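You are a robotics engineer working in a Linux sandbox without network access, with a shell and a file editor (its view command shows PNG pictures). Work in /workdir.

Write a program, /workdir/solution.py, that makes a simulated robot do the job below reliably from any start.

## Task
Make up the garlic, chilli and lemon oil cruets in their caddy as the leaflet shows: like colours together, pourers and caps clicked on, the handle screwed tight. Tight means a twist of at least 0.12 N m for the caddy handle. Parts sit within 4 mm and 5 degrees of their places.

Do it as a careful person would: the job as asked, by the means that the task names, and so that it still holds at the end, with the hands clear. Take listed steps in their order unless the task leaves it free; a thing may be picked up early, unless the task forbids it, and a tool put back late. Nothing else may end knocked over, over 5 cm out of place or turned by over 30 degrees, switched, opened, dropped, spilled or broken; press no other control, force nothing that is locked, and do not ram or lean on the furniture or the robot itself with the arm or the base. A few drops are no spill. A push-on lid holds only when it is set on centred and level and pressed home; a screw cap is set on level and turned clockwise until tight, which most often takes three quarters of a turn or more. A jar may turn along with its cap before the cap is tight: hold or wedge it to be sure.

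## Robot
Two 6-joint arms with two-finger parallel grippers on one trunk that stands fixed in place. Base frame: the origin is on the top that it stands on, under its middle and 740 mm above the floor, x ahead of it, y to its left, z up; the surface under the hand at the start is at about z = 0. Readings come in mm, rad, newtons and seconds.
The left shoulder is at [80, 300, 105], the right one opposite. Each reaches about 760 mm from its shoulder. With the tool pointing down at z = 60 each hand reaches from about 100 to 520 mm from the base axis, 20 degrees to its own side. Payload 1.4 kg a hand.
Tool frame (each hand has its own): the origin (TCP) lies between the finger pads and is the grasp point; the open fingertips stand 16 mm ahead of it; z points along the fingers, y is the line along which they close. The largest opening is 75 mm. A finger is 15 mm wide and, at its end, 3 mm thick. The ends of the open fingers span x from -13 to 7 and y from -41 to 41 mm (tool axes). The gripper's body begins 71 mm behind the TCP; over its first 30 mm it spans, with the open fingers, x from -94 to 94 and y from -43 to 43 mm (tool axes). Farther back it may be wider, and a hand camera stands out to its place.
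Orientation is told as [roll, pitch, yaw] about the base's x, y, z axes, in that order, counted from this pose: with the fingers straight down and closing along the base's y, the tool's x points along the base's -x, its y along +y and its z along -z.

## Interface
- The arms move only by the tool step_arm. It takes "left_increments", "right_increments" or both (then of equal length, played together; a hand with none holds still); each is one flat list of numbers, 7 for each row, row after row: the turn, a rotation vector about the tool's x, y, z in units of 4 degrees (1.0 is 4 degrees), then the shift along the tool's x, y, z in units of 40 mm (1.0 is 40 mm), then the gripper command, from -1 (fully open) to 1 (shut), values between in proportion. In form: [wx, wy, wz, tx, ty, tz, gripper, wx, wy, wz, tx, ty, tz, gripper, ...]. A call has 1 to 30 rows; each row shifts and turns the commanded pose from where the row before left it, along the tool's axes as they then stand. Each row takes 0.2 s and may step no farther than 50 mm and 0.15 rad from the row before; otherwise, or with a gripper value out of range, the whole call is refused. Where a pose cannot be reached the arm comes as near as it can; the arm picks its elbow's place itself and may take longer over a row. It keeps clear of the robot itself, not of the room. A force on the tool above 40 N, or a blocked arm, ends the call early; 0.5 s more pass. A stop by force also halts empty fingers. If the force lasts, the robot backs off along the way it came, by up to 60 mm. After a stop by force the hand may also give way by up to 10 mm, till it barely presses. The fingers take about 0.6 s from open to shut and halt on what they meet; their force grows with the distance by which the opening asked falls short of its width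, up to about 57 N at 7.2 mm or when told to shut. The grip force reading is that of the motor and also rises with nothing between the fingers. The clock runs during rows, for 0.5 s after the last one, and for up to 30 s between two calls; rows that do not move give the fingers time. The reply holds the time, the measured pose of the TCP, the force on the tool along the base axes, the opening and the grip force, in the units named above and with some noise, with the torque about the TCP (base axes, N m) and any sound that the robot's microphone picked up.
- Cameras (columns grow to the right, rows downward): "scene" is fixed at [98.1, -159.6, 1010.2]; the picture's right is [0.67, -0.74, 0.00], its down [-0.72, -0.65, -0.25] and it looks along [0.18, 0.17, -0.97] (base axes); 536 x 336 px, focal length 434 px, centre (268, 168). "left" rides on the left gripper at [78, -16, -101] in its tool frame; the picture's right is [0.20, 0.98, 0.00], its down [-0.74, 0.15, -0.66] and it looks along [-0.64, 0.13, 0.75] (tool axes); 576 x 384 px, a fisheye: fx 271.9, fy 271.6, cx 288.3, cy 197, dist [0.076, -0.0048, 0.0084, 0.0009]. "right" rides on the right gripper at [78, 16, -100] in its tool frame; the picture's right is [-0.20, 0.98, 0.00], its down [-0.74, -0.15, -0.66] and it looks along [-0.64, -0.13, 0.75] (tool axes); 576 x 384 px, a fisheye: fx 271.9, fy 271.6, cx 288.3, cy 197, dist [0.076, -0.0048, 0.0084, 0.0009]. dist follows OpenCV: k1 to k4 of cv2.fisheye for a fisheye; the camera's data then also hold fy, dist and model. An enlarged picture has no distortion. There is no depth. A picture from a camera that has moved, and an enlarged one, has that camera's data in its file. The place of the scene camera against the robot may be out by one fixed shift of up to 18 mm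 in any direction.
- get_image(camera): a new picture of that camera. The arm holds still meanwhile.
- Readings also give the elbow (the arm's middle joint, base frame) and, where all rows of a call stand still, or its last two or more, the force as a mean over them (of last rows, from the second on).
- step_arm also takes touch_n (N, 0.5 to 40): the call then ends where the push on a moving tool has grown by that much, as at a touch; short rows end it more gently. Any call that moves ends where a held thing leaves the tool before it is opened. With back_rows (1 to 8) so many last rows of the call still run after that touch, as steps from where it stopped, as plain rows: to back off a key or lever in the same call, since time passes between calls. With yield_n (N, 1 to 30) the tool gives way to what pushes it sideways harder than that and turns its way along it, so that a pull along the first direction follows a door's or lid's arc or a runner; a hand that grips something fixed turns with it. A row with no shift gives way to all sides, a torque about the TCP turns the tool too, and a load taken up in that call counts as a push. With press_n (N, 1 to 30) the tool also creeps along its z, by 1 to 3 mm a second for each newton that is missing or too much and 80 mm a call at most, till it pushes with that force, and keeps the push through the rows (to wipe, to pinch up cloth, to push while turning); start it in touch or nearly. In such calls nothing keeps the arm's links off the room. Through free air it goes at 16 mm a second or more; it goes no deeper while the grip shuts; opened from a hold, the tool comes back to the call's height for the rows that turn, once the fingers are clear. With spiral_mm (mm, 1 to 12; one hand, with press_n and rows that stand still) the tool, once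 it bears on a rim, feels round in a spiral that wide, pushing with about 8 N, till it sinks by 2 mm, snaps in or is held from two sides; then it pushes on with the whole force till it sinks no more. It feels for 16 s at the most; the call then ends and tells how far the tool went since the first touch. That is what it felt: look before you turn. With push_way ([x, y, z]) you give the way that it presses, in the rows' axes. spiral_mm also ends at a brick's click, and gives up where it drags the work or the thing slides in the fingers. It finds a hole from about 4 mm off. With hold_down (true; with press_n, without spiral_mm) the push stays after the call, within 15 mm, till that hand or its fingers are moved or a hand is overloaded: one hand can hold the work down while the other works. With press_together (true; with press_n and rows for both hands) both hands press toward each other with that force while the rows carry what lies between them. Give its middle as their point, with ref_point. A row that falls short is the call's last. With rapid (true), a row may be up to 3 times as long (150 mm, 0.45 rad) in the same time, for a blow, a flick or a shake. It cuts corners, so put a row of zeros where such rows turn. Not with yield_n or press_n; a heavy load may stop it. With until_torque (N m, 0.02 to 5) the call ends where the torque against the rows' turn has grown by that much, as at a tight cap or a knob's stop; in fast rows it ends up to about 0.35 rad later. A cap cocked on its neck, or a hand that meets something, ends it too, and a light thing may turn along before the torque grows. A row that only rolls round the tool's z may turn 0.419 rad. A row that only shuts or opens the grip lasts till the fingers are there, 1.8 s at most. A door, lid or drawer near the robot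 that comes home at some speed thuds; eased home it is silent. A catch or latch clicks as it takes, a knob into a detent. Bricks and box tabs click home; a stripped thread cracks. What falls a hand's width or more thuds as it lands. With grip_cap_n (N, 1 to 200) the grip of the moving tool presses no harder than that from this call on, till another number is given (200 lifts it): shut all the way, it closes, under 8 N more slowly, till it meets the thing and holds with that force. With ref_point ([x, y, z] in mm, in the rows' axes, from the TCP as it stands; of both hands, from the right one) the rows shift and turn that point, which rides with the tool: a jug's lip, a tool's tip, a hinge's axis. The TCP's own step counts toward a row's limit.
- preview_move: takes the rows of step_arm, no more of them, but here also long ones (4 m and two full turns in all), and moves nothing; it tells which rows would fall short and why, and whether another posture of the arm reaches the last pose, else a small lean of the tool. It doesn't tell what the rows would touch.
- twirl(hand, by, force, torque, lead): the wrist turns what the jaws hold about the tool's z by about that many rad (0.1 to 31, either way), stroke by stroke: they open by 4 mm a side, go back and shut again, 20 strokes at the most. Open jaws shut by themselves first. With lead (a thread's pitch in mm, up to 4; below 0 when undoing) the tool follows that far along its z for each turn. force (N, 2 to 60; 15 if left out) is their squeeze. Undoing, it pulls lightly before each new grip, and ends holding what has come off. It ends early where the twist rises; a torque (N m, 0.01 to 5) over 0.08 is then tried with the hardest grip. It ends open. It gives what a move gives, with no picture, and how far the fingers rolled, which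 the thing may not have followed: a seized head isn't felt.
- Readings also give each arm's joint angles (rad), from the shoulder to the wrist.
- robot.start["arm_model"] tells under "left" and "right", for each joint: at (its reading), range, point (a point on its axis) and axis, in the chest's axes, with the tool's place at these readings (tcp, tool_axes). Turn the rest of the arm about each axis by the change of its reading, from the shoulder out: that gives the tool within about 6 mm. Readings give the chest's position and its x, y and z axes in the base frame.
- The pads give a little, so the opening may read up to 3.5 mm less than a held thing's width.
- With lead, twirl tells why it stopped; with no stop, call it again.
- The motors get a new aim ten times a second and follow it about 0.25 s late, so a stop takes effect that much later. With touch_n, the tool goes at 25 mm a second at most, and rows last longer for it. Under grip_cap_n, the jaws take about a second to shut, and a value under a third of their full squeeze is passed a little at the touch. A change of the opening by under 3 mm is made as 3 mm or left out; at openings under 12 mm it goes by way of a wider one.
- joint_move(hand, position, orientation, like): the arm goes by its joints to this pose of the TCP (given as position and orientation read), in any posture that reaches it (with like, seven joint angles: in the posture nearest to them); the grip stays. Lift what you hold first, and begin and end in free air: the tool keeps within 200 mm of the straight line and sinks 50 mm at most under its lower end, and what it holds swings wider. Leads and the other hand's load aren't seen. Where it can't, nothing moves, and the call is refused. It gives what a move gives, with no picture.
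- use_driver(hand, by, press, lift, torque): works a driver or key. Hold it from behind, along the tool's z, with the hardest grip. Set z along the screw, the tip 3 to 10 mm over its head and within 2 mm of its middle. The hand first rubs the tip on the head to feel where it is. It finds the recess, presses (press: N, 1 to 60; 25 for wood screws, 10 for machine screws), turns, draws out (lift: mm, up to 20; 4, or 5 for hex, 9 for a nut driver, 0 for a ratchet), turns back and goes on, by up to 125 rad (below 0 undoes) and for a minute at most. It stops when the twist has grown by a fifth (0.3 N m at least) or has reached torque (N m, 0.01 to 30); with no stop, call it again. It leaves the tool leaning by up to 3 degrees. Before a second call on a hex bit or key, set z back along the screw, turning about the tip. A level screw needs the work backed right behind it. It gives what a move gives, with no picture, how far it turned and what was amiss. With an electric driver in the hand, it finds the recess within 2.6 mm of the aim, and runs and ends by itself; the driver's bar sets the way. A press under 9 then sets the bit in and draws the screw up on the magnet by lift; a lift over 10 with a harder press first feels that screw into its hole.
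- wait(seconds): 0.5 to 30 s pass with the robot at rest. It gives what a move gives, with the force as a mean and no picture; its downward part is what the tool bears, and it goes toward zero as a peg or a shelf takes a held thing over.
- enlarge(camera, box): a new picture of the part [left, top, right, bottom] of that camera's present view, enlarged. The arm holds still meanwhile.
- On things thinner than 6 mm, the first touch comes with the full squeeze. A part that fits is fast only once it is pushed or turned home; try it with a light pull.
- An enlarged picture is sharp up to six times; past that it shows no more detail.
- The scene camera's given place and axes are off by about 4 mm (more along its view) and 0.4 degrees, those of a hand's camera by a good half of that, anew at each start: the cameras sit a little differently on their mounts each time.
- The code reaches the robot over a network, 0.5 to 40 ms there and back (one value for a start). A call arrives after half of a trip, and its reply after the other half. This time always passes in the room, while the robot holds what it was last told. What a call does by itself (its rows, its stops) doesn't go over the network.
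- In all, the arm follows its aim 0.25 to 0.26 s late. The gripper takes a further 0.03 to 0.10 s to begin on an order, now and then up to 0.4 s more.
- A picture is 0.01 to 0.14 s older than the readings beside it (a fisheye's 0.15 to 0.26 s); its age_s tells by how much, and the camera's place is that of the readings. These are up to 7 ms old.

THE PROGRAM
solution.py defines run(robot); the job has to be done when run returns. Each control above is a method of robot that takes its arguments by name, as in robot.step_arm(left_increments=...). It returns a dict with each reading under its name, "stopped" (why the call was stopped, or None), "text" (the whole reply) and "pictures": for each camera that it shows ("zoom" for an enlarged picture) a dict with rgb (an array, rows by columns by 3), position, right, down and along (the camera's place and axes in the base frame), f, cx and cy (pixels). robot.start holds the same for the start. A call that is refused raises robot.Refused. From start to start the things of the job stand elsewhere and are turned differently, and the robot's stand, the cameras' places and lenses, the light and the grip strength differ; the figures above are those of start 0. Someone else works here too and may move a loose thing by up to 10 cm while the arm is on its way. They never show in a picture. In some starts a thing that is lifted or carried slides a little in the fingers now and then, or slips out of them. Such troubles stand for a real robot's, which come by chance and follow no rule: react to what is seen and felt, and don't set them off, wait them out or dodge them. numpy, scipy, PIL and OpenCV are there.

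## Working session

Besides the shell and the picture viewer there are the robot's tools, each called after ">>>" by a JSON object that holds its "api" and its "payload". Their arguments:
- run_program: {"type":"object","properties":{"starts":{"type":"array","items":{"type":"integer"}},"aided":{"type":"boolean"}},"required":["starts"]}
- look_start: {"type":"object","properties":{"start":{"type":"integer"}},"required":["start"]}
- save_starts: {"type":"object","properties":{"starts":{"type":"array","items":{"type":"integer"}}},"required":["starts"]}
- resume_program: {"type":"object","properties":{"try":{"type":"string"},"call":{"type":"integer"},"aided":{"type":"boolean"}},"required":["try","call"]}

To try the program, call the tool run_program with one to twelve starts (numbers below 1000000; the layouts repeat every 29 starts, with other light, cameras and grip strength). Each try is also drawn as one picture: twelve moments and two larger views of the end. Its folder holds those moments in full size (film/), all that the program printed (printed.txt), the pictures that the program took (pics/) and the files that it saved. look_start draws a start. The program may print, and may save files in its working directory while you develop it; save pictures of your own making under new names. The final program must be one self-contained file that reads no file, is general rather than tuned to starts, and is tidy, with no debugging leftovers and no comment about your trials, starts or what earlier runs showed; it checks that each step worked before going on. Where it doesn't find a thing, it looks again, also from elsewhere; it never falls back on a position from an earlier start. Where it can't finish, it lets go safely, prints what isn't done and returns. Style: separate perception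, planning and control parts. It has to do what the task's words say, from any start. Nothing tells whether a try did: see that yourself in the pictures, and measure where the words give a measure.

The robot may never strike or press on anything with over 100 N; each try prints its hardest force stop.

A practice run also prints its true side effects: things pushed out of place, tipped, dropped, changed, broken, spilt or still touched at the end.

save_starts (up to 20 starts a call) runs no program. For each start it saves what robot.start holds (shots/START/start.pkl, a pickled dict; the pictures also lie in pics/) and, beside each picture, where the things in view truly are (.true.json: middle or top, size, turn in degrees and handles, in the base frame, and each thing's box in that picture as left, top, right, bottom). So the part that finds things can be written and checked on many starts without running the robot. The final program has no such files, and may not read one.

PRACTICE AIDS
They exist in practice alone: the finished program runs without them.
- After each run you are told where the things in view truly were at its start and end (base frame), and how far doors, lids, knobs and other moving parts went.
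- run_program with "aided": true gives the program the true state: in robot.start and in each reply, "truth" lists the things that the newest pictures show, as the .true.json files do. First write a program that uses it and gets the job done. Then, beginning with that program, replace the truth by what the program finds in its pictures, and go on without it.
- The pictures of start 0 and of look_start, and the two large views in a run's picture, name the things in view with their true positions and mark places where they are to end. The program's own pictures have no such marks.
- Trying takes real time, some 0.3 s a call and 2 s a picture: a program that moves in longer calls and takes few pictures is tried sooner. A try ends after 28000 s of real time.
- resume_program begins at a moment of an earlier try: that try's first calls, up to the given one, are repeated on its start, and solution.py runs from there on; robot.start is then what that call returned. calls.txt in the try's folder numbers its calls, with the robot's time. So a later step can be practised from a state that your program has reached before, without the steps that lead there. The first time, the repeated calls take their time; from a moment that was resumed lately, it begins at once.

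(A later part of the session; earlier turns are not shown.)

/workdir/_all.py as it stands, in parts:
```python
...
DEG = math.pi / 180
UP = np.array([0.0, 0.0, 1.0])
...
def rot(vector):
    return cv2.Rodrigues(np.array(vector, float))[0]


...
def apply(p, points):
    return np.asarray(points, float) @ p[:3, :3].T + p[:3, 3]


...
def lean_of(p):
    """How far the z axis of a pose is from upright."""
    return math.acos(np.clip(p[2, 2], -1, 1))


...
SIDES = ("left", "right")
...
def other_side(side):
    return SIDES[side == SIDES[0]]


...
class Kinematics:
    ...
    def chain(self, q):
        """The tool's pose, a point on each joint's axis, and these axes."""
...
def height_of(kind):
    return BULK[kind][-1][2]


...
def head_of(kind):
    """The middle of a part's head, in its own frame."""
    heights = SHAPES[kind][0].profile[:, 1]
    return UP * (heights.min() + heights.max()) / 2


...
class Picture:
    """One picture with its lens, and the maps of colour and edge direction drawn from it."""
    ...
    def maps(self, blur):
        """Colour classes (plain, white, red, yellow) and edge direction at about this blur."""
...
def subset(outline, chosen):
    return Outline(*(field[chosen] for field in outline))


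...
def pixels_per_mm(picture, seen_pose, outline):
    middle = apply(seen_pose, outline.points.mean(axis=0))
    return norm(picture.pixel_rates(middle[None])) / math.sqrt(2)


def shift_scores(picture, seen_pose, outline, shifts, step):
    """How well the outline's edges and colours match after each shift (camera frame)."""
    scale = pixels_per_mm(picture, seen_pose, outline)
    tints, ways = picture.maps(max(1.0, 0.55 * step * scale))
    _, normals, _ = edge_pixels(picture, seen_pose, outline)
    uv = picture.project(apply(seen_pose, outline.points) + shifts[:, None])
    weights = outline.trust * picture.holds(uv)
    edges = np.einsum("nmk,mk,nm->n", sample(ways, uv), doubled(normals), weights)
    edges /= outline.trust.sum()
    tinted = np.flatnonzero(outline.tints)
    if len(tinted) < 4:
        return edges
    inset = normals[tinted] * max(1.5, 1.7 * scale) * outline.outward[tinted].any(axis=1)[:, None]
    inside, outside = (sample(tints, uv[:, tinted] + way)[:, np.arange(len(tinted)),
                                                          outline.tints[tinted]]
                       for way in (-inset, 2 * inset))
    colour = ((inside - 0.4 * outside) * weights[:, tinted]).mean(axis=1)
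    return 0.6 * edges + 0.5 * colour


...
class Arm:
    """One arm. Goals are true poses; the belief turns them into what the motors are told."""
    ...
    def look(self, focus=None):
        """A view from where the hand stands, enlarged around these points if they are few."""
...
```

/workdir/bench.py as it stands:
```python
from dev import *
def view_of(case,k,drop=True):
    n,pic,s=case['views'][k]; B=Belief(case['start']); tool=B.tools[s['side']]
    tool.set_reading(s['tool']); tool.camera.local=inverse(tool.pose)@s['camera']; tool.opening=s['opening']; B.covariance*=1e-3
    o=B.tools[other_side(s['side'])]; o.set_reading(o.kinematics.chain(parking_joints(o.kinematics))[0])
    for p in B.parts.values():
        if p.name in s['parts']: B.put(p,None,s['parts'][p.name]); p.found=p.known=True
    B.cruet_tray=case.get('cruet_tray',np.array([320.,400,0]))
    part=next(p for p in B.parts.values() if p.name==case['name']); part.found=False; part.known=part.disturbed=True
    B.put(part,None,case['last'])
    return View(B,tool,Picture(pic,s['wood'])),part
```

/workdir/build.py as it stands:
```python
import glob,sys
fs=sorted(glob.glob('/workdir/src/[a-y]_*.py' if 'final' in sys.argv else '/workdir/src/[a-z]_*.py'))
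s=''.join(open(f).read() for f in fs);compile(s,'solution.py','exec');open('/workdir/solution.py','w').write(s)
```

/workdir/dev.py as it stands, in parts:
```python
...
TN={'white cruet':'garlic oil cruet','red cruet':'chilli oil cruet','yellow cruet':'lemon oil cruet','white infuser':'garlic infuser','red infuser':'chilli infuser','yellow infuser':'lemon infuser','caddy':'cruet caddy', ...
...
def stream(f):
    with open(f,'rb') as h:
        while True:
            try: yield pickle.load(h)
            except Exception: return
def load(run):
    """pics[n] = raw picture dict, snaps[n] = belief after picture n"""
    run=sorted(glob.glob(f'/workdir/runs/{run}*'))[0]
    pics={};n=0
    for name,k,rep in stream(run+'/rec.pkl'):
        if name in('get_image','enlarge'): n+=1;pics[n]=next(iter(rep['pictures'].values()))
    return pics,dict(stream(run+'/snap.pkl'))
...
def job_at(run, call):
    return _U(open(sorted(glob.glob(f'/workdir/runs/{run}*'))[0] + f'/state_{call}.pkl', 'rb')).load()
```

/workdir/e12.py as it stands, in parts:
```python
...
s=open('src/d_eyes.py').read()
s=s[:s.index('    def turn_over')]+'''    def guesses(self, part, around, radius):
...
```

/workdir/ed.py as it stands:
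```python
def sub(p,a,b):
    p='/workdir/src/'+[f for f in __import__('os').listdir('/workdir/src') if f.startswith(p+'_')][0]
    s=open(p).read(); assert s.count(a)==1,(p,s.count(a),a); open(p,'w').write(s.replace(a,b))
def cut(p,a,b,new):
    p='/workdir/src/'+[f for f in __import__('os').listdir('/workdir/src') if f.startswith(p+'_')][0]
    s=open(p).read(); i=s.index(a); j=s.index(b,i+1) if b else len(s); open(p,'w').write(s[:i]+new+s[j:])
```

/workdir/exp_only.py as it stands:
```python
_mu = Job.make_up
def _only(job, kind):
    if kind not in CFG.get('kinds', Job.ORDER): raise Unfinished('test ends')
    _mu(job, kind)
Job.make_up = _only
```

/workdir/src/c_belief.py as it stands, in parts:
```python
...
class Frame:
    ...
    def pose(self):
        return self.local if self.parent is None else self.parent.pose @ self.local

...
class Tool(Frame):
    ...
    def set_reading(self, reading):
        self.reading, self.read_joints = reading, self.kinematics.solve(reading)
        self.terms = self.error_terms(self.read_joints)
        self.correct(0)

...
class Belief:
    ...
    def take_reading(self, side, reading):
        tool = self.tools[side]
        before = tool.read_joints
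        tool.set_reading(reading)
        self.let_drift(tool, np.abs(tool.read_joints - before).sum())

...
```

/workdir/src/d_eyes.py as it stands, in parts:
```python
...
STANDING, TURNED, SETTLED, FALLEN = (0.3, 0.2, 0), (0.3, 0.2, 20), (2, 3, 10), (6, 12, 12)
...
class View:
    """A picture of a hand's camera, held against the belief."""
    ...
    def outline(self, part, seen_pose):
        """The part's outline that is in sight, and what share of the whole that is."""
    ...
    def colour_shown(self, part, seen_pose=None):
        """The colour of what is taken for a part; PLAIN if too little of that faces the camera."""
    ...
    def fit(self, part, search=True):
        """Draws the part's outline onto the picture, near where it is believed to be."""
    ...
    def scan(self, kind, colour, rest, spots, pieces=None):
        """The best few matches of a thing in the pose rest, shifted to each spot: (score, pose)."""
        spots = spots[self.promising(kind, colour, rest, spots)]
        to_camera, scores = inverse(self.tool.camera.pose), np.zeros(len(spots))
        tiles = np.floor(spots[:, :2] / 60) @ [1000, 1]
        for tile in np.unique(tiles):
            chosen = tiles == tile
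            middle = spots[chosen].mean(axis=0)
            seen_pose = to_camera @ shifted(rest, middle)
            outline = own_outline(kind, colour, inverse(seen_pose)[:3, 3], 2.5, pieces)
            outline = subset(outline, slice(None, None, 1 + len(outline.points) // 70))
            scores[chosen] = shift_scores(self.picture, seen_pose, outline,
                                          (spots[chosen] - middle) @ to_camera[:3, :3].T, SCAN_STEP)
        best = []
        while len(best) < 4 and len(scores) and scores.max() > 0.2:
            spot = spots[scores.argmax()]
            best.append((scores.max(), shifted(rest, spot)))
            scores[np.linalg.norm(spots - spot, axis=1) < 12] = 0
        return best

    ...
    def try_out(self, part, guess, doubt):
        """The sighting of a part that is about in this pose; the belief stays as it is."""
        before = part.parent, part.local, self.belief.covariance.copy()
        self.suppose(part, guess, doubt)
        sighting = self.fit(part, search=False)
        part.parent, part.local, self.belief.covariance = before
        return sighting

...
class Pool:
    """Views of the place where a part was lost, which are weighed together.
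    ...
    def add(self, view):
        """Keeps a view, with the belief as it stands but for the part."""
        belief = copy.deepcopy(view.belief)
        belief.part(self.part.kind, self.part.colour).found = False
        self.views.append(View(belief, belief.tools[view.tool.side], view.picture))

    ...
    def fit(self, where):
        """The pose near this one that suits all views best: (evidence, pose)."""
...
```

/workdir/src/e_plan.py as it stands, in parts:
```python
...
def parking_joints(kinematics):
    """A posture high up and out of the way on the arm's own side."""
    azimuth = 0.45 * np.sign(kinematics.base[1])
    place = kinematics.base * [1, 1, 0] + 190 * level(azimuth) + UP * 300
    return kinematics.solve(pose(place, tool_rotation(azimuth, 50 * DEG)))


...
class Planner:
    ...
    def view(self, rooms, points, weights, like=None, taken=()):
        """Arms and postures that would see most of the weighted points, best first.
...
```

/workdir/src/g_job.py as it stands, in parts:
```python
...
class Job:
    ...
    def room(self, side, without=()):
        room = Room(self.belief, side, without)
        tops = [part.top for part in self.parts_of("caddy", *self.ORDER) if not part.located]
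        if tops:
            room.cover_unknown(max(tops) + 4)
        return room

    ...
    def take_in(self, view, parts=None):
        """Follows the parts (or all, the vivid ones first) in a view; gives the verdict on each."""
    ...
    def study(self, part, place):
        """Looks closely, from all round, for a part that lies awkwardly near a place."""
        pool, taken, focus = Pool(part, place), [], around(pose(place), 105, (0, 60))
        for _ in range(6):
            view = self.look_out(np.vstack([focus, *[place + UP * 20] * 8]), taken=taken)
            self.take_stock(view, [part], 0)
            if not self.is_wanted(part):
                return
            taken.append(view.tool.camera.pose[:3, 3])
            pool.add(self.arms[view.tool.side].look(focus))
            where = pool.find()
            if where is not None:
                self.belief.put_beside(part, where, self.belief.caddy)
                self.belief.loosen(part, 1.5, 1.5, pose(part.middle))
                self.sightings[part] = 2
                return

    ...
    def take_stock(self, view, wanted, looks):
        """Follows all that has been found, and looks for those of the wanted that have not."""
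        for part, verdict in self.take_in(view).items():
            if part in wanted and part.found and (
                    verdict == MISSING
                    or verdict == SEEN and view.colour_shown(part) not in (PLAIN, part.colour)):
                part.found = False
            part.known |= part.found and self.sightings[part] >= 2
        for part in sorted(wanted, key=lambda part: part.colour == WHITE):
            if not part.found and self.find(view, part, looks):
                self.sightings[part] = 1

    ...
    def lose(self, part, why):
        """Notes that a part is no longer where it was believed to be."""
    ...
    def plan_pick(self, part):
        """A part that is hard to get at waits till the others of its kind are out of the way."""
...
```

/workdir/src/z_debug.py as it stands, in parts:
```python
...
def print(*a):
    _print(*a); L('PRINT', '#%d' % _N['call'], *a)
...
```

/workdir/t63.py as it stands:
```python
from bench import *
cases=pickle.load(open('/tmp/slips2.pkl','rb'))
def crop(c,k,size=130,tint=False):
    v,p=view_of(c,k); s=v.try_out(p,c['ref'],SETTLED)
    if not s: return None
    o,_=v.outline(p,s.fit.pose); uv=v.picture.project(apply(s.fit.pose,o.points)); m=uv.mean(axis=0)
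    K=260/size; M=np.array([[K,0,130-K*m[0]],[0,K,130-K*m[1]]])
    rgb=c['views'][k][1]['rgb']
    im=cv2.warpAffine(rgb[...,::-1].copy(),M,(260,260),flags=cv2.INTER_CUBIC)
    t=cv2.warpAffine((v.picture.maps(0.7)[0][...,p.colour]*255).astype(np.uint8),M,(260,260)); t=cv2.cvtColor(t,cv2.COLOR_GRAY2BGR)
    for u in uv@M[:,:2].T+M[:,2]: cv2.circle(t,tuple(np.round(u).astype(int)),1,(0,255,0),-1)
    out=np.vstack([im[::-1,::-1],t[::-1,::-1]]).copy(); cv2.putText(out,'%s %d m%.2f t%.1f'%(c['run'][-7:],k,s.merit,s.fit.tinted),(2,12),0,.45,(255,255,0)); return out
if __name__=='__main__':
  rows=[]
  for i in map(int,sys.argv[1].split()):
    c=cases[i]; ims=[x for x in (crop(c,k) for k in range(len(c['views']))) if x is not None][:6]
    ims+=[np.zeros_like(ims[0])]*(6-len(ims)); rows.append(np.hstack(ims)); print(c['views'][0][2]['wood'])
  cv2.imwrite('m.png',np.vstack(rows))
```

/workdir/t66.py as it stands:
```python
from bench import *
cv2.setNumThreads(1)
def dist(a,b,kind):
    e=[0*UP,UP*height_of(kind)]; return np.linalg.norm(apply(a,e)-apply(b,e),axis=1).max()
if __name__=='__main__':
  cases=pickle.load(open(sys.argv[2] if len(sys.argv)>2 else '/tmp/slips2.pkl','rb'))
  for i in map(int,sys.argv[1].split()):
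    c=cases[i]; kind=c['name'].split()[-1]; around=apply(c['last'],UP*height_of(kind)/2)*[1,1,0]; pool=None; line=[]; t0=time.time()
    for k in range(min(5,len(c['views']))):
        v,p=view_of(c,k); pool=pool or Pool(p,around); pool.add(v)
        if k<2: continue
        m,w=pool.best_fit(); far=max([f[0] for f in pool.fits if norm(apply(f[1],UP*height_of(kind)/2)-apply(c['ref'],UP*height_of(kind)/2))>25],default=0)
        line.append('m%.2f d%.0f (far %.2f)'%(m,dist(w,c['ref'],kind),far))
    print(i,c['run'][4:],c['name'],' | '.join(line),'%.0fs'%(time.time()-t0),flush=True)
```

```bash
cd /workdir && python3 - <<'E'
from ed import *
sub('g',"""            self.take_stock(view, [part], 0)
""","""            self.take_in(view)
""")
E
cat > t68.py <<'E'
from bench import *
run,call,name,n0=sys.argv[1],int(sys.argv[2]),sys.argv[3],int(sys.argv[4])
job=job_at(run,call); pics,snaps=load(run); B=job.belief
for t in B.parts.values(): t.lost_at=[]
part=next(p for p in B.parts.values() if p.name==name)
with suppress(Setback): job.lose(part,'x')
N=[n0-1]
def look_out(points,weights=None,sides=SIDES,like=None,taken=()):
    r=next(job.planner.view([job.room(s) for s in SIDES],points,np.ones(len(points)) if weights is None else weights,like,taken))
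    t=r[0].tool; print('eye',apply(t.kinematics.chain(r[1])[0],t.camera.local[:3,3]).round(),t.side)
    N[0]+=1; s=snaps[N[0]]; B.take_reading(s['side'],s['reading']); B.tools[s['side']].opening=s['opening']
    o=B.tools[other_side(s['side'])]; o.set_reading(o.kinematics.chain(parking_joints(o.kinematics))[0])
    return job.arms[s['side']].look()
job.look_out=look_out
Arm.look=lambda a,focus=None: View(B,a.tool,Picture(pics[N[0]],a.wood))
t0=time.time(); job.study(part,part.lost_at[0]); print(part.found,part.middle,lean_of(part.pose)/DEG,time.time()-t0)
p=job.plan_pick(part); print(p.side,p.cost,p.width,p.gap,p.rests and (len(p.rests),lean_of(p.rests[0].pose)/DEG),time.time()-t0)
E
(OMP_NUM_THREADS=1 python3 t68.py 037_start16 33 "white cruet" 12 > m_a.log 2>&1; OMP_NUM_THREADS=1 python3 t68.py 037_start17 40 "white cruet" 16 >> m_a.log 2>&1 ) & OMP_NUM_THREADS=1 python3 t68.py 037_start18 273 "red infuser" 80 > m_b.log 2>&1; wait; cat m_a.log m_b.log
```

```text
eye [ 57. 217. 234.] left
eye [ 170. -108.  277.] right
eye [104. -79. 272.] right
True [191.68 158.23  54.2 ] 96.16288508816696 61.45740866661072
right 1.8924821959635008 52 3.0 None 61.90767288208008
eye [102. 118. 304.] left
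eye [173.  24. 286.] right
eye [ 274. -130.  268.] right
True [321.76 246.18  61.67] 17.407450609304426 58.57480025291443
right 0.24692567298430448 52 3.0 None 59.01429200172424
eye [300. 125. 238.] left
eye [235. 152. 235.] left
eye [ 198. -280.  306.] right
eye [247.  36. 199.] left
eye [337. 136. 299.] left
eye [ 192. -247.  285.] right
False [ 388.51 -112.2   202.52] 0.7191407544177679 136.95396065711975
right 1.4870699609511169 25 3.0 None 137.19601345062256
```

```bash
cd /workdir && cat exp_only.py exp_drop.py > exp.py && echo '{"drops":["cruet","infuser"],"kinds":["cruet","infuser"]}' > cfg.json && python3 build.py
```

```text
(no output)
```

>>> {"api": "run_program", "payload": {"starts": [16,17,18,24,26], "aided": true}}

```text
start 16: the program ran to its end; ended at 1209 s after 494 calls; force stops 0; side effects: none; picture: runs/039_start16/film.png
truly, at the start (base frame, mm): cruet caddy middle [228.0, 148.0, 15.0], turned 81.0 degrees; garlic oil cruet middle [216.0, 322.0, 62.0], turned -89.0 degrees; garlic infuser middle [340.0, -180.0, 54.0], turned -90.0 degrees; chilli oil cruet middle [328.0, 324.0, 62.0], turned -89.0 degrees; chilli infuser middle [340.0, -30.0, 54.0], turned -90.0 degrees; lemon oil cruet middle [236.0, 421.0, 62.0], turned -89.0 degrees; lemon infuser middle [340.0, -105.0, 54.0], turned -90.0 degrees; white pourer middle [262.0, -105.0, 33.0], turned -90.0 degrees; white spout cap middle [196.0, -35.0, 15.0], turned -90.0 degrees; red pourer middle [262.0, -183.0, 33.0], turned -90.0 degrees; red spout cap middle [196.0, -105.0, 15.0], turned -90.0 degrees; yellow pourer middle [262.0, -27.0, 33.0], turned -90.0 degrees; yellow spout cap middle [198.0, -241.0, 7.0], turned -92.0 degrees; caddy handle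 middle [341.0, 423.0, 114.0], turned -89.0 degrees; cruet tray middle [277.0, 372.0, 13.0], turned -89.0 degrees; leaflet middle [538.0, -121.0, 133.0], turned -86.0 degrees
truly, at the end (base frame, mm): cruet caddy middle [228.0, 148.0, 15.0], turned 81.0 degrees; garlic oil cruet middle [177.0, 156.0, 72.0], turned -144.0 degrees; garlic infuser middle [176.0, 156.0, 94.0], turned -20.0 degrees; chilli oil cruet middle [246.0, 100.0, 72.0], turned -108.0 degrees; chilli infuser middle [247.0, 100.0, 94.0], turned 114.0 degrees; lemon oil cruet middle [261.0, 188.0, 72.0], turned 99.0 degrees; lemon infuser middle [262.0, 188.0, 94.0], turned -77.0 degrees; white pourer middle [262.0, -105.0, 33.0], turned -90.0 degrees; white spout cap middle [196.0, -35.0, 15.0], turned -90.0 degrees; red pourer middle [262.0, -183.0, 33.0], turned -90.0 degrees; red spout cap middle [196.0, -105.0, 15.0], turned -90.0 degrees; yellow pourer middle [257.0, -29.0, 33.0], turned -91.0 degrees; yellow spout cap middle [198.0, -241.0, 7.0], turned -92.0 degrees; caddy handle middle [354.0, 411.0, 114.0], turned -91.0 degrees; cruet tray middle [290.0, 361.0, 13.0], turned -90.0 degrees; basket middle [370.0, -605.0, 20.0], turned -90.0 degrees
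Trying again: test drop of the white cruet
Trying again: the white cruet slipped out of the fingers
Trying again: test drop of the red cruet
Trying again: the red cruet slipped out of the fingers
Trying again: test drop of the yellow cruet
Trying again: the yellow cruet slipped out of the fingers
Trying again: the left hand meets something
Trying again: the yellow cruet lies otherwise than it seemed
Trying again: the left hand meets something
Trying again: test drop of the white infuser
Trying again: the white infuser slipped out of the fingers
Trying again: test drop of the red infuser
Trying again: the red infuser slipped out of the fingers
Trying again: the red infuser is hemmed in
Trying again: test drop of the yellow infuser
Trying again: the yellow infuser slipped out of the fingers
Trying again: the red infuser lies otherwise than it seemed
Stopped, since test ends. Not done: white pourer, red pourer, yellow pourer, white cap, red cap, yellow cap, handle
calls 494 pics 141 cpu 578 MB 632

start 17: the program ran to its end; ended at 907 s after 353 calls; force stops 0; side effects: none; picture: runs/039_start17/film.png
truly, at the start (base frame, mm): cruet caddy middle [325.0, 140.0, 15.0], turned -101.0 degrees; garlic oil cruet middle [257.0, 331.0, 62.0], turned -93.0 degrees; garlic infuser middle [388.0, -185.0, 54.0], turned -90.0 degrees; chilli oil cruet middle [369.0, 326.0, 62.0], turned -93.0 degrees; chilli infuser middle [388.0, -35.0, 54.0], turned -90.0 degrees; lemon oil cruet middle [284.0, 428.0, 62.0], turned -93.0 degrees; lemon infuser middle [388.0, -110.0, 54.0], turned -90.0 degrees; white pourer middle [310.0, -110.0, 33.0], turned -90.0 degrees; white spout cap middle [244.0, -40.0, 15.0], turned -90.0 degrees; red pourer middle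 [310.0, -188.0, 33.0], turned -90.0 degrees; red spout cap middle [244.0, -110.0, 15.0], turned -90.0 degrees; yellow pourer middle [310.0, -32.0, 33.0], turned -90.0 degrees; yellow spout cap middle [258.0, -215.0, 11.0], turned 99.0 degrees; caddy handle middle [389.0, 423.0, 114.0], turned -93.0 degrees; cruet tray middle [321.0, 376.0, 13.0], turned -93.0 degrees; pourer tray middle [318.0, -110.0, 13.0], turned -90.0 degrees
truly, at the end (base frame, mm): cruet caddy middle [325.0, 140.0, 15.0], turned -101.0 degrees; garlic oil cruet middle [377.0, 131.0, 72.0], turned -159.0 degrees; garlic infuser middle [378.0, 131.0, 94.0], turned 81.0 degrees; chilli oil cruet middle [308.0, 190.0, 72.0], turned 69.0 degrees; chilli infuser middle [307.0, 190.0, 94.0], turned -159.0 degrees; lemon oil cruet middle [291.0, 101.0, 72.0], turned -167.0 degrees; lemon infuser middle [354.0, -31.0, 25.0], turned -74.0 degrees; white pourer middle [310.0, -110.0, 33.0], turned -90.0 degrees; white spout cap middle [244.0, -40.0, 15.0], turned -90.0 degrees; red pourer middle [310.0, -188.0, 33.0], turned -90.0 degrees; red spout cap middle [244.0, -110.0, 15.0], turned -90.0 degrees; yellow pourer middle [307.0, -33.0, 33.0], turned -89.0 degrees; yellow spout cap middle [258.0, -215.0, 11.0], turned 99.0 degrees; caddy handle middle [391.0, 430.0, 114.0], turned -90.0 degrees; pourer tray middle [318.0, -110.0, 13.0], turned -90.0 degrees; leaflet middle [584.0, -107.0, 133.0], turned -90.0 degrees
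Trying again: test drop of the white cruet
Trying again: the white cruet slipped out of the fingers
Trying again: test drop of the red cruet
Trying again: the red cruet slipped out of the fingers
Trying again: test drop of the yellow cruet
Trying again: the yellow cruet slipped out of the fingers
Trying again: test drop of the white infuser
Trying again: the white infuser slipped out of the fingers
Trying again: test drop of the red infuser
Trying again: the red infuser slipped out of the fingers
Trying again: test drop of the yellow infuser
Trying again: the yellow infuser slipped out of the fingers
solution.py:703: RuntimeWarning: Mean of empty slice.
  middle = apply(seen_pose, outline.points.mean(axis=0))
  ret = um.true_divide(
^^^^^^^^^^^^^^^^^^^^^^^^^^^^^^^^^^^^^^
  File "solution.py", line 1411, in scan
    scores[chosen] = shift_scores(self.picture, seen_pose, outline,
                     ~~~~~~~~~~~~^^^^^^^^^^^^^^^^^^^^^^^^^^^^^^^^^^
                                  (spots[chosen] - middle) @ to_camera[:3, :3].T, SCAN_STEP)
                                  ^^^^^^^^^^^^^^^^^^^^^^^^^^^^^^^^^^^^^^^^^^^^^^^^^^^^^^^^^^
  File "solution.py", line 714, in shift_scores
    edges = np.einsum("nmk,mk,nm->n", sample(ways, uv), doubled(normals), weights)
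                                      ~~~~~~^^^^^^^^^^
  File "solution.py", line 413, in sample
    values = cv2.remap(image, uv[..., 0], uv[..., 1], cv2.INTER_LINEAR,
                       borderMode=cv2.BORDER_REPLICATE)
cv2.error: OpenCV(4.12.0) /io/opencv/modules/imgproc/src/imgwarp.cpp:1703: error: (-215:Assertion failed) !_map1.empty() in function 'remap'


calls 353 pics 110 cpu 403 MB 593

start 18: the program ran to its end; ended at 1206 s after 311 calls; force stops 0; side effects: none; picture: runs/039_start18/film.png
truly, at the start (base frame, mm): cruet caddy middle [269.0, 35.0, 15.0], turned -174.0 degrees; garlic oil cruet middle [293.0, 223.0, 62.0], turned -80.0 degrees; garlic infuser middle [390.0, -280.0, 54.0], turned -90.0 degrees; chilli oil cruet middle [404.0, 241.0, 62.0], turned -80.0 degrees; chilli infuser middle [390.0, -130.0, 54.0], turned -90.0 degrees; lemon oil cruet middle [299.0, 323.0, 62.0], turned -80.0 degrees; lemon infuser middle [390.0, -205.0, 54.0], turned -90.0 degrees; white pourer middle [312.0, -205.0, 33.0], turned -90.0 degrees; white spout cap middle [246.0, -135.0, 15.0], turned -90.0 degrees; red pourer middle [312.0, -283.0, 33.0], turned -90.0 degrees; red spout cap middle [246.0, -205.0, 15.0], turned -90.0 degrees; yellow pourer middle [312.0, -127.0, 33.0], turned -90.0 degrees; yellow spout cap middle [246.0, -275.0, 15.0], turned -90.0 degrees; caddy handle middle [402.0, 340.0, 114.0], turned -80.0 degrees; pourer tray middle [320.0, -205.0, 13.0], turned -90.0 degrees; leaflet middle [601.0, -182.0, 133.0], turned -87.0 degrees
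truly, at the end (base frame, mm): cruet caddy middle [269.0, 35.0, 15.0], turned -174.0 degrees; garlic oil cruet middle [274.0, -17.0, 72.0], turned -118.0 degrees; garlic infuser middle [217.0, -181.0, 25.0], turned -102.0 degrees; chilli oil cruet middle [311.0, 66.0, 72.0], turned -104.0 degrees; chilli infuser middle [390.0, -130.0, 54.0], turned -90.0 degrees; lemon infuser middle [390.0, -205.0, 54.0], turned -90.0 degrees; white pourer middle [320.0, -206.0, 33.0], turned -89.0 degrees; white spout cap middle [246.0, -135.0, 15.0], turned -90.0 degrees; red pourer middle [312.0, -283.0, 33.0], turned -90.0 degrees; red spout cap middle [236.0, -221.0, 11.0], turned -36.0 degrees; yellow pourer middle [312.0, -127.0, 33.0], turned -90.0 degrees; yellow spout cap middle [246.0, -275.0, 15.0], turned -90.0 degrees; caddy handle middle [402.0, 340.0, 114.0], turned -81.0 degrees; cruet tray middle [347.0, 280.0, 13.0], turned -80.0 degrees; pourer tray middle [320.0, -205.0, 13.0], turned -90.0 degrees; dishcloth middle [114.0, -703.0, 13.0], its own corners [[255.0, -670.0, 1.0], [194.0, -815.0, 1.0], [-2.0, -698.0, 1.0], [50.0, -542.0, 1.0]], 41% lying open
Trying again: test drop of the white cruet
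Trying again: the white cruet slipped out of the fingers
Trying again: test drop of the red cruet
Trying again: the red cruet slipped out of the fingers
Trying again: test drop of the yellow cruet
Trying again: the yellow cruet slipped out of the fingers
Trying again: the yellow cruet lies otherwise than it seemed
Trying again: test drop of the white infuser
Trying again: the white infuser slipped out of the fingers
Stopped, since not found: white infuser. Not done: white infuser, red infuser, yellow infuser, white pourer, red pourer, yellow pourer, white cap, red cap, yellow cap, handle
calls 311 pics 112 cpu 742 MB 622

start 24: the program ran to its end; ended at 1343 s after 432 calls; force stops 0; side effects: none; picture: runs/039_start24/film.png
truly, at the start (base frame, mm): cruet caddy middle [367.0, 167.0, 15.0], turned -171.0 degrees; garlic oil cruet middle [258.0, 337.0, 62.0], turned -90.0 degrees; garlic infuser middle [390.0, -180.0, 54.0], turned -90.0 degrees; chilli oil cruet middle [370.0, 337.0, 62.0], turned -90.0 degrees; chilli infuser middle [390.0, -30.0, 54.0], turned -90.0 degrees; lemon oil cruet middle [280.0, 435.0, 62.0], turned -90.0 degrees; lemon infuser middle [390.0, -105.0, 54.0], turned -90.0 degrees; white pourer middle [312.0, -105.0, 33.0], turned -90.0 degrees; white spout cap middle [246.0, -35.0, 15.0], turned -90.0 degrees; red pourer middle [312.0, -183.0, 33.0], turned -90.0 degrees; red spout cap middle [246.0, -105.0, 15.0], turned -90.0 degrees; yellow pourer middle [312.0, -27.0, 33.0], turned -90.0 degrees; yellow spout cap middle [225.0, -138.0, 12.0], turned -174.0 degrees; caddy handle middle [385.0, 435.0, 114.0], turned -90.0 degrees; cruet tray middle [320.0, 385.0, 13.0], turned -90.0 degrees; pourer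 tray middle [320.0, -105.0, 13.0], turned -90.0 degrees
truly, at the end (base frame, mm): cruet caddy middle [367.0, 167.0, 15.0], turned -171.0 degrees; garlic oil cruet middle [376.0, 116.0, 72.0], turned -164.0 degrees; garlic infuser middle [376.0, 115.0, 94.0], turned -47.0 degrees; chilli oil cruet middle [409.0, 200.0, 72.0], turned -34.0 degrees; chilli infuser middle [472.0, 60.0, 16.0], turned 11.0 degrees; lemon oil cruet middle [320.0, 186.0, 72.0], turned -150.0 degrees; lemon infuser middle [390.0, -105.0, 54.0], turned -90.0 degrees; white pourer middle [312.0, -105.0, 33.0], turned -90.0 degrees; red pourer middle [312.0, -183.0, 33.0], turned -90.0 degrees; red spout cap middle [246.0, -105.0, 15.0], turned -90.0 degrees; yellow pourer middle [312.0, -27.0, 33.0], turned -90.0 degrees; yellow spout cap middle [223.0, -140.0, 11.0], turned -137.0 degrees; caddy handle middle [385.0, 435.0, 114.0], turned -90.0 degrees; cruet tray middle [320.0, 385.0, 13.0], turned -90.0 degrees; dishcloth middle [114.0, -603.0, 13.0], its own corners [[255.0, -570.0, 1.0], [194.0, -715.0, 1.0], [-2.0, -598.0, 1.0], [50.0, -442.0, 1.0]], 41% lying open; basket middle [420.0, -605.0, 20.0], turned -90.0 degrees
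Trying again: test drop of the white cruet
Trying again: the white cruet slipped out of the fingers
Trying again: test drop of the red cruet
Trying again: the red cruet slipped out of the fingers
Trying again: test drop of the yellow cruet
Trying again: the yellow cruet slipped out of the fingers
Trying again: test drop of the white infuser
Trying again: the white infuser slipped out of the fingers
Trying again: test drop of the red infuser
Trying again: the red infuser slipped out of the fingers
Stopped, since not found: red infuser. Not done: red infuser, yellow infuser, white pourer, red pourer, yellow pourer, white cap, red cap, yellow cap, handle
calls 432 pics 134 cpu 794 MB 631

start 26: the program ran to its end; ended at 704 s after 254 calls; force stops 0; side effects: none; picture: runs/039_start26/film.png
truly, at the start (base frame, mm): cruet caddy middle [192.0, 47.0, 15.0], turned 24.0 degrees; garlic oil cruet middle [204.0, 242.0, 62.0], turned -94.0 degrees; garlic infuser middle [340.0, -280.0, 54.0], turned -90.0 degrees; chilli oil cruet middle [316.0, 235.0, 62.0], turned -94.0 degrees; chilli infuser middle [340.0, -130.0, 54.0], turned -90.0 degrees; lemon oil cruet middle [232.0, 339.0, 62.0], turned -94.0 degrees; lemon infuser middle [340.0, -205.0, 54.0], turned -90.0 degrees; white pourer middle [262.0, -205.0, 33.0], turned -90.0 degrees; white spout cap middle [196.0, -135.0, 15.0], turned -90.0 degrees; red pourer middle [262.0, -283.0, 33.0], turned -90.0 degrees; red spout cap middle [196.0, -205.0, 15.0], turned -90.0 degrees; yellow pourer middle [262.0, -127.0, 33.0], turned -90.0 degrees; yellow spout cap middle [199.0, -359.0, 7.0], turned 85.0 degrees; caddy handle middle [337.0, 332.0, 114.0], turned -94.0 degrees; leaflet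 middle [534.0, -188.0, 133.0], turned -90.0 degrees; cruet tray middle [269.0, 286.0, 13.0], turned -94.0 degrees
truly, at the end (base frame, mm): cruet caddy middle [192.0, 47.0, 15.0], turned 24.0 degrees; garlic oil cruet middle [172.0, 94.0, 72.0], turned 163.0 degrees; garlic infuser middle [442.0, 43.0, 16.0], turned -43.0 degrees; chilli oil cruet middle [162.0, 5.0, 72.0], turned -148.0 degrees; chilli infuser middle [340.0, -130.0, 54.0], turned -90.0 degrees; lemon oil cruet middle [244.0, 40.0, 72.0], turned 86.0 degrees; lemon infuser middle [340.0, -205.0, 54.0], turned -90.0 degrees; white pourer middle [262.0, -205.0, 33.0], turned -90.0 degrees; white spout cap middle [196.0, -135.0, 15.0], turned -90.0 degrees; red pourer middle [262.0, -283.0, 33.0], turned -90.0 degrees; red spout cap middle [196.0, -205.0, 15.0], turned -90.0 degrees; yellow pourer middle [262.0, -127.0, 33.0], turned -90.0 degrees; yellow spout cap middle [199.0, -359.0, 7.0], turned 85.0 degrees; caddy handle middle [337.0, 332.0, 114.0], turned -94.0 degrees; cruet tray middle [269.0, 286.0, 13.0], turned -94.0 degrees; pourer tray middle [270.0, -205.0, 13.0], turned -90.0 degrees
Trying again: test drop of the white cruet
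Trying again: the white cruet slipped out of the fingers
Trying again: test drop of the red cruet
Trying again: the red cruet slipped out of the fingers
Trying again: test drop of the yellow cruet
Trying again: the yellow cruet slipped out of the fingers
Trying again: test drop of the white infuser
Trying again: the white infuser slipped out of the fingers
solution.py:703: RuntimeWarning: Mean of empty slice.
  middle = apply(seen_pose, outline.points.mean(axis=0))
  ret = um.true_divide(
^^^^^^^^^^^^^^^^^^^^^^^^^^^^^^^^^^^^^^
  File "solution.py", line 1411, in scan
    scores[chosen] = shift_scores(self.picture, seen_pose, outline,
                     ~~~~~~~~~~~~^^^^^^^^^^^^^^^^^^^^^^^^^^^^^^^^^^
                                  (spots[chosen] - middle) @ to_camera[:3, :3].T, SCAN_STEP)
                                  ^^^^^^^^^^^^^^^^^^^^^^^^^^^^^^^^^^^^^^^^^^^^^^^^^^^^^^^^^^
  File "solution.py", line 714, in shift_scores
    edges = np.einsum("nmk,mk,nm->n", sample(ways, uv), doubled(normals), weights)
                                      ~~~~~~^^^^^^^^^^
  File "solution.py", line 413, in sample
    values = cv2.remap(image, uv[..., 0], uv[..., 1], cv2.INTER_LINEAR,
                       borderMode=cv2.BORDER_REPLICATE)
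cv2.error: OpenCV(4.12.0) /io/opencv/modules/imgproc/src/imgwarp.cpp:1703: error: (-215:Assertion failed) !_map1.empty() in function 'remap'


calls 254 pics 78 cpu 385 MB 534
```

```bash
cd /workdir && for r in 16 17 18 24 26; do echo "== $r"; grep -E "DROP|POOL|FIND.*True" runs/039_start$r/log.txt | sed -n '/DROP/,$p' | sed -E 's/(FIND [a-z]+ [a-z]+ True).*\(array/\1/' | cut -c1-130; done
```

```text
== 16
DROP white cruet from [226. 319.  67.] lean 0
    FIND white cruet True([222.9, 323. ,  59.9]), 'lean 0')
DROP red cruet from [316. 176.  59.] lean 2
    FIND red cruet True([324.3, 224. ,  58.7]), 'lean 0')
DROP yellow cruet from [211. 368. 102.] lean 0
    FIND yellow cruet True([272. , 376.7,  29.8]), 'lean 89')
DROP white infuser from [247.  97. 150.] lean 1
    FIND white infuser True([288.9,  43.5,  51.6]), 'lean 1')
DROP red infuser from [252.  92. 176.] lean 0
    POOL red infuser 3 m0.31 [250.  16.  25.] lean 100 cpu 330 ([288.0, 6.0, 25.0], 95)
    POOL red infuser 4 m0.26 [240.  19. 103.] lean 32 cpu 368 ([288.0, 6.0, 25.0], 95)
    POOL red infuser 5 m0.23 [248.  39.  75.] lean 141 cpu 411 ([288.0, 6.0, 25.0], 95)
    POOL red infuser 6 m0.00 [242.  73.  43.] lean 127 cpu 452 ([288.0, 6.0, 25.0], 95)
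    FIND red infuser True([288.1,  -1.3,  27.9]), 'lean 97')
DROP yellow infuser from [306.  50. 140.] lean 1
    FIND yellow infuser True([335.3,  94.5,  24.7]), 'lean 91')
== 17
DROP white cruet from [277. 318.  42.] lean 1
    FIND white cruet True([311.4, 463.1,  34. ]), 'lean 87')
    FIND white cruet True([258.6, 335.9,  60.2]), 'lean 0')
DROP red cruet from [314. 199.  77.] lean 0
    FIND red cruet True([298.8, 308.2,  33.2]), 'lean 99')
DROP yellow cruet from [267. 299. 159.] lean 1
    FIND yellow cruet True([255.3, 337.5,  60.2]), 'lean 1')
DROP white infuser from [401.  76. 148.] lean 2
    POOL white infuser 3 m0.47 [470.  59.  46.] lean 115 cpu 234 ([463.0, 106.0, 16.0], 87)
    POOL white infuser 4 m0.64 [461. 112.  16.] lean 87 cpu 267 ([463.0, 106.0, 16.0], 87)
DROP red infuser from [344.  12. 102.] lean 1
    FIND red infuser True([311.5,  37. ,  17.7]), 'lean 88')
DROP yellow infuser from [352. -73. 149.] lean 9
    FIND yellow infuser True([345.7, -36.1,  21.2]), 'lean 81')
== 18
DROP white cruet from [304. 224.  69.] lean 0
    FIND white cruet True([300.9, 227.7,  60.7]), 'lean 0')
DROP red cruet from [409. 240.  65.] lean 1
    FIND red cruet True([410.9, 249.7,  59.9]), 'lean 0')
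DROP yellow cruet from [270. 195.  58.] lean 1
    FIND yellow cruet True([274.8, 184.6,  36.6]), 'lean 96')
DROP white infuser from [ 367. -137.  152.] lean 0
    POOL white infuser 3 m0.41 [ 349. -115.   85.] lean 135 cpu 239 ([217.0, -181.0, 25.0], 95)
    POOL white infuser 4 m0.36 [ 406. -167.   58.] lean 47 cpu 272 ([217.0, -181.0, 25.0], 95)
    POOL white infuser 5 m0.37 [451. -55.  73.] lean 126 cpu 307 ([217.0, -181.0, 25.0], 95)
    POOL white infuser 6 m0.35 [ 410. -163.   62.] lean 58 cpu 348 ([217.0, -181.0, 25.0], 95)
    FIND white infuser True([565.6, -87.4,  16.7]), 'lean 92')
    POOL white infuser 3 m0.40 [ 389. -171.   73.] lean 63 cpu 491 ([217.0, -181.0, 25.0], 95)
    POOL white infuser 4 m0.39 [ 418. -172.   66.] lean 54 cpu 522 ([217.0, -181.0, 25.0], 95)
    POOL white infuser 5 m0.35 [415. -68.  82.] lean 112 cpu 559 ([217.0, -181.0, 25.0], 95)
    POOL white infuser 6 m0.34 [ 389. -163.   79.] lean 125 cpu 600 ([217.0, -181.0, 25.0], 95)
== 24
DROP white cruet from [271. 319.  41.] lean 1
    FIND white cruet True([257.8, 330.9,  60.1]), 'lean 1')
DROP red cruet from [397. 247.  58.] lean 2
    FIND red cruet True([380.3, 252.8,  42.3]), 'lean 79')
DROP yellow cruet from [260. 207.  78.] lean 1
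    FIND yellow cruet True([247.9, 214.5,  58.9]), 'lean 1')
DROP white infuser from [ 384. -143.  148.] lean 0
    POOL white infuser 3 m0.61 [ 397. -218.   31.] lean 116 cpu 207 ([400.0, -215.0, 33.0], 116)
    POOL white infuser 4 m0.68 [ 394. -218.   34.] lean 120 cpu 241 ([400.0, -215.0, 33.0], 116)
DROP red infuser from [401. -39. 156.] lean 10
    POOL red infuser 3 m0.43 [432.  51.  51.] lean 122 cpu 382 ([472.0, 60.0, 16.0], 87)
    POOL red infuser 4 m0.38 [455.  59.  23.] lean 99 cpu 416 ([472.0, 60.0, 16.0], 87)
    POOL red infuser 5 m0.37 [460.  49.  25.] lean 82 cpu 454 ([472.0, 60.0, 16.0], 87)
    POOL red infuser 6 m0.47 [462.  60.  20.] lean 88 cpu 499 ([472.0, 60.0, 16.0], 87)
    POOL red infuser 3 m0.36 [451.  41.  37.] lean 92 cpu 612 ([472.0, 60.0, 16.0], 87)
    POOL red infuser 4 m0.47 [463.  60.  20.] lean 92 cpu 646 ([472.0, 60.0, 16.0], 87)
    POOL red infuser 5 m0.52 [463.  59.  20.] lean 92 cpu 685 ([472.0, 60.0, 16.0], 87)
    POOL red infuser 6 m0.51 [462.  59.  20.] lean 92 cpu 727 ([472.0, 60.0, 16.0], 87)
== 26
DROP white cruet from [191. 123.  52.] lean 0
    FIND white cruet True([199. , 157.1,  59.8]), 'lean 0')
DROP red cruet from [314. 189.  67.] lean 1
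    FIND red cruet True([317.2, 221.1,  61.1]), 'lean 1')
DROP yellow cruet from [294. 254. 132.] lean 6
    FIND yellow cruet True([362.2, 277.1,  33.8]), 'lean 86')
DROP white infuser from [208.  90. 178.] lean 9
    POOL white infuser 3 m0.38 [178.  52.  82.] lean 37 cpu 240 ([442.0, 43.0, 16.0], 87)
    POOL white infuser 4 m0.43 [190.  46.  68.] lean 37 cpu 275 ([442.0, 43.0, 16.0], 87)
    POOL white infuser 5 m0.29 [175. 158.  88.] lean 31 cpu 313 ([442.0, 43.0, 16.0], 87)
    POOL white infuser 6 m0.30 [205. 130.  56.] lean 95 cpu 355 ([442.0, 43.0, 16.0], 87)
    FIND white infuser True([485.7,  56.7,  19.2]), 'lean 76')
```

```bash
cd /workdir && python3 - <<'E'
from ed import *
sub('d',"""            outline = subset(outline, slice(None, None, 1 + len(outline.points) // 70))
""","""            outline = subset(outline, slice(None, None, 1 + len(outline.points) // 70))
""")
sub('b',"""    scale = pixels_per_mm(picture, seen_pose, outline)
    tints, ways = picture.maps(max(1.0, 0.55 * step * scale))
""","""    if not len(outline.points):
        return np.zeros(len(shifts))
    scale = pixels_per_mm(picture, seen_pose, outline)
    tints, ways = picture.maps(max(1.0, 0.55 * step * scale))
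""")
E
cat > t69.py <<'E'
# benchmark from the aided drop runs -> /tmp/slips3.pkl
from bench import *
import re
cases=[]
for run in sys.argv[1].split():
    lines=open(f'runs/{run}/log.txt').read().split('\n'); pics,snaps=load(run)
    start=next(stream(f'runs/{run}/rec.pkl'))[2]; truths={}; c=0
    for n,k,rep in stream(f'runs/{run}/rec.pkl'):
        if n!='start': c+=1
        for t in rep.get('truth') or []:
            if isinstance(t,dict): truths.setdefault(t['name'],[]).append((c,t))
    for i,l in enumerate(lines):
        m=re.match(r'PRINT #(\d+) Trying again: the (.*) slipped out',l)
        if not m or not any(k in m[2] for k in sys.argv[2].split()): continue
        name=m[2]; call=int(m[1]); ns=[]; zs=[]; kind=name.split()[-1]
        for l2 in lines[i+1:]:
            if l2.startswith(('== pick','PLAN')) or 'Stopped' in l2: break
            m2=re.match(r'#(\d+) PIC (\d+) (.*)',l2)
            if m2 and int(m2[2]) in snaps: (zs if 'box' in m2[3] else ns).append(int(m2[2])); lastcall=int(m2[1])
        ns=ns[:12]; zs=zs[:6]
        tr={k:[t for c,t in v if c<=lastcall][-1] for k,v in truths.items() if any(c<=lastcall for c,t in v)}
        job=job_at(run,call); last=next(p for p in job.belief.parts.values() if p.name==name).pose
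        c=dict(run=run,name=name,call=call,start=start,truth=tr[TN[name]],last=last,cruet_tray=job.belief.cruet_tray,views=[(n,pics[n],snaps[n]) for n in ns+zs],full=len(ns))
        s=c['views'][0][2]; H=lambda n:height_of(n.split()[-1])/2
        names=[n for n in s['parts'] if n in TN and TN[n] in tr and n!=name and n!='tray']
        A=np.array([tr[TN[n]]['centre'][:2] for n in names]); Bm=np.array([apply(s['parts'][n],UP*H(n))[:2] for n in names])
        M=cv2.estimateAffinePartial2D(A,Bm)[0]; mid=np.r_[M@np.r_[c['truth']['centre'][:2],1],c['truth']['centre'][2]]
        pool=None
        for k in range(len(c['views'])):
            v,p=view_of(c,k); pool=pool or Pool(p,mid*[1,1,0]); pool.add(v)
        gs=[pose(mid-R[:,2]*H(name),R) for R in (rot(UP*h)@rot([0,c['truth']['tilt']*DEG,0]) for h in np.arange(0,360,12)*DEG)]
        m,c['ref']=max((pool.fit(g) for g in gs),key=lambda f:f[0]); out=[]
        for k in range(len(c['views'])):
            v,p=view_of(c,k); s=v.try_out(p,c['ref'],SETTLED)
            out.append(('| ' if k==len(ns) else '')+('-' if not s else '%.2f/%.1f%s'%(s.merit,s.fit.tinted,'' if s.identifies and v.colour_shown(p,s.fit.pose)==p.colour else '!')))
        print(len(cases),run[4:],name,'m%.2f'%m,apply(c['ref'],UP*H(name)).round(),'head',apply(c['ref'],head_of(kind)).round(),'tray',c['views'][0][2]['parts']['tray'][:2,3].round(),' '.join(out),flush=True); cases.append(c)
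pickle.dump(cases,open(sys.argv[3],'wb'))
E
(OMP_NUM_THREADS=1 python3 t69.py "039_start16 039_start17" infuser /tmp/s3a.pkl > m_a.log 2>&1 & OMP_NUM_THREADS=1 python3 t69.py "039_start18 039_start24 039_start26" infuser /tmp/s3b.pkl > m_b.log 2>&1; wait); cat m_a.log m_b.log; python3 -c "
import pickle; pickle.dump(pickle.load(open('/tmp/s3a.pkl','rb'))+pickle.load(open('/tmp/s3b.pkl','rb')),open('/tmp/slips3.pkl','wb'))"; sed -i "s#pickle.load(open('/tmp/slips2.pkl','rb'))#pickle.load(open(sys.argv[2],'rb'))#" t63.py; OMP_NUM_THREADS=1 python3 t63.py "6 8" /tmp/slips3.pkl
```

```text
0 start16 white infuser m0.69 [288.  44.  50.] head [289.  44.  93.] tray [ 270. -112.] 0.69/0.2! 0.71/1.5 0.71/1.5
1 start16 red infuser m0.69 [290.  -1.  26.] head [302. -42.  22.] tray [ 273. -112.] 0.61/0.5! 0.80/1.0! 0.63/0.9! 0.65/0.5! 0.70/0.8 0.73/0.9 0.75/0.8! 0.70/0.7 0.63/0.6! 0.69/0.8 0.70/0.9 0.69/0.8 | 0.62/0.7! 0.74/0.7 0.82/0.8 0.79/1.0! 0.74/0.8 0.74/0.7!
2 start16 yellow infuser m0.47 [342.  93.  17.] head [372. 123.  18.] tray [ 268. -112.] 0.68/0.8 0.71/0.8
3 start17 white infuser m0.68 [461. 112.  16.] head [464. 154.  18.] tray [ 319. -106.] 0.77/0.7! 0.71/1.0! 0.73/1.0! 0.66/0.7! 0.56/1.0! 0.63/0.4! 0.67/1.4 | 0.80/1.1! 0.75/0.0! 0.70/0.5! 0.72/1.2
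4 start17 red infuser m0.54 [312.  37.  17.] head [269.  41.  19.] tray [ 320. -108.] 0.67/0.5 0.78/0.8
5 start17 yellow infuser m0.64 [344. -34.  25.] head [345.   8.  30.] tray [ 310. -113.] 0.63/0.9 0.62/0.6! 0.62/0.9! 0.70/0.8
0 start18 white infuser m0.68 [ 219. -179.   26.] head [ 262. -183.   22.] tray [ 327. -204.] 0.53/1.2! 0.56/1.4! 0.57/1.5! - 0.73/1.5 0.81/1.4 0.78/1.5 0.66/1.6! 0.71/1.3 0.55/1.5! 0.61/1.5! - | - 0.89/1.7 0.79/1.5 0.86/1.6 0.80/1.8! 0.77/1.6
1 start24 white infuser m0.70 [ 396. -216.   32.] head [ 408. -252.   14.] tray [ 314. -108.] 0.80/1.4! 0.76/1.4! 0.70/1.2! 0.74/1.4! 0.76/1.0! 0.69/1.4! 0.74/1.6! | 0.69/1.5! 0.74/1.0! 0.79/1.8! 0.80/1.4!
2 start24 red infuser m0.64 [467.  62.  15.] head [459. 103.  17.] tray [ 318. -105.] 0.55/0.4! 0.65/1.0! 0.58/0.4! 0.69/1.0! 0.62/0.4! 0.58/0.4! 0.60/0.5! 0.59/0.5! 0.62/0.5! 0.68/0.6 0.60/0.0! 0.64/1.0! | 0.70/1.0! 0.76/0.7! 0.69/0.6 0.74/0.6 0.67/0.6 0.71/0.7
3 start26 white infuser m0.68 [445.  33.  15.] head [475.  63.  17.] tray [ 267. -216.] 0.73/1.0! 0.72/1.2 0.67/1.1 0.77/1.1 0.60/0.9! 0.62/1.0! 0.67/1.1! - - 0.74/1.1! 0.75/0.9 - | - 0.76/1.3! - - - -
[0.36 0.64 4.44]
[0.35 0.58 4.45]
```

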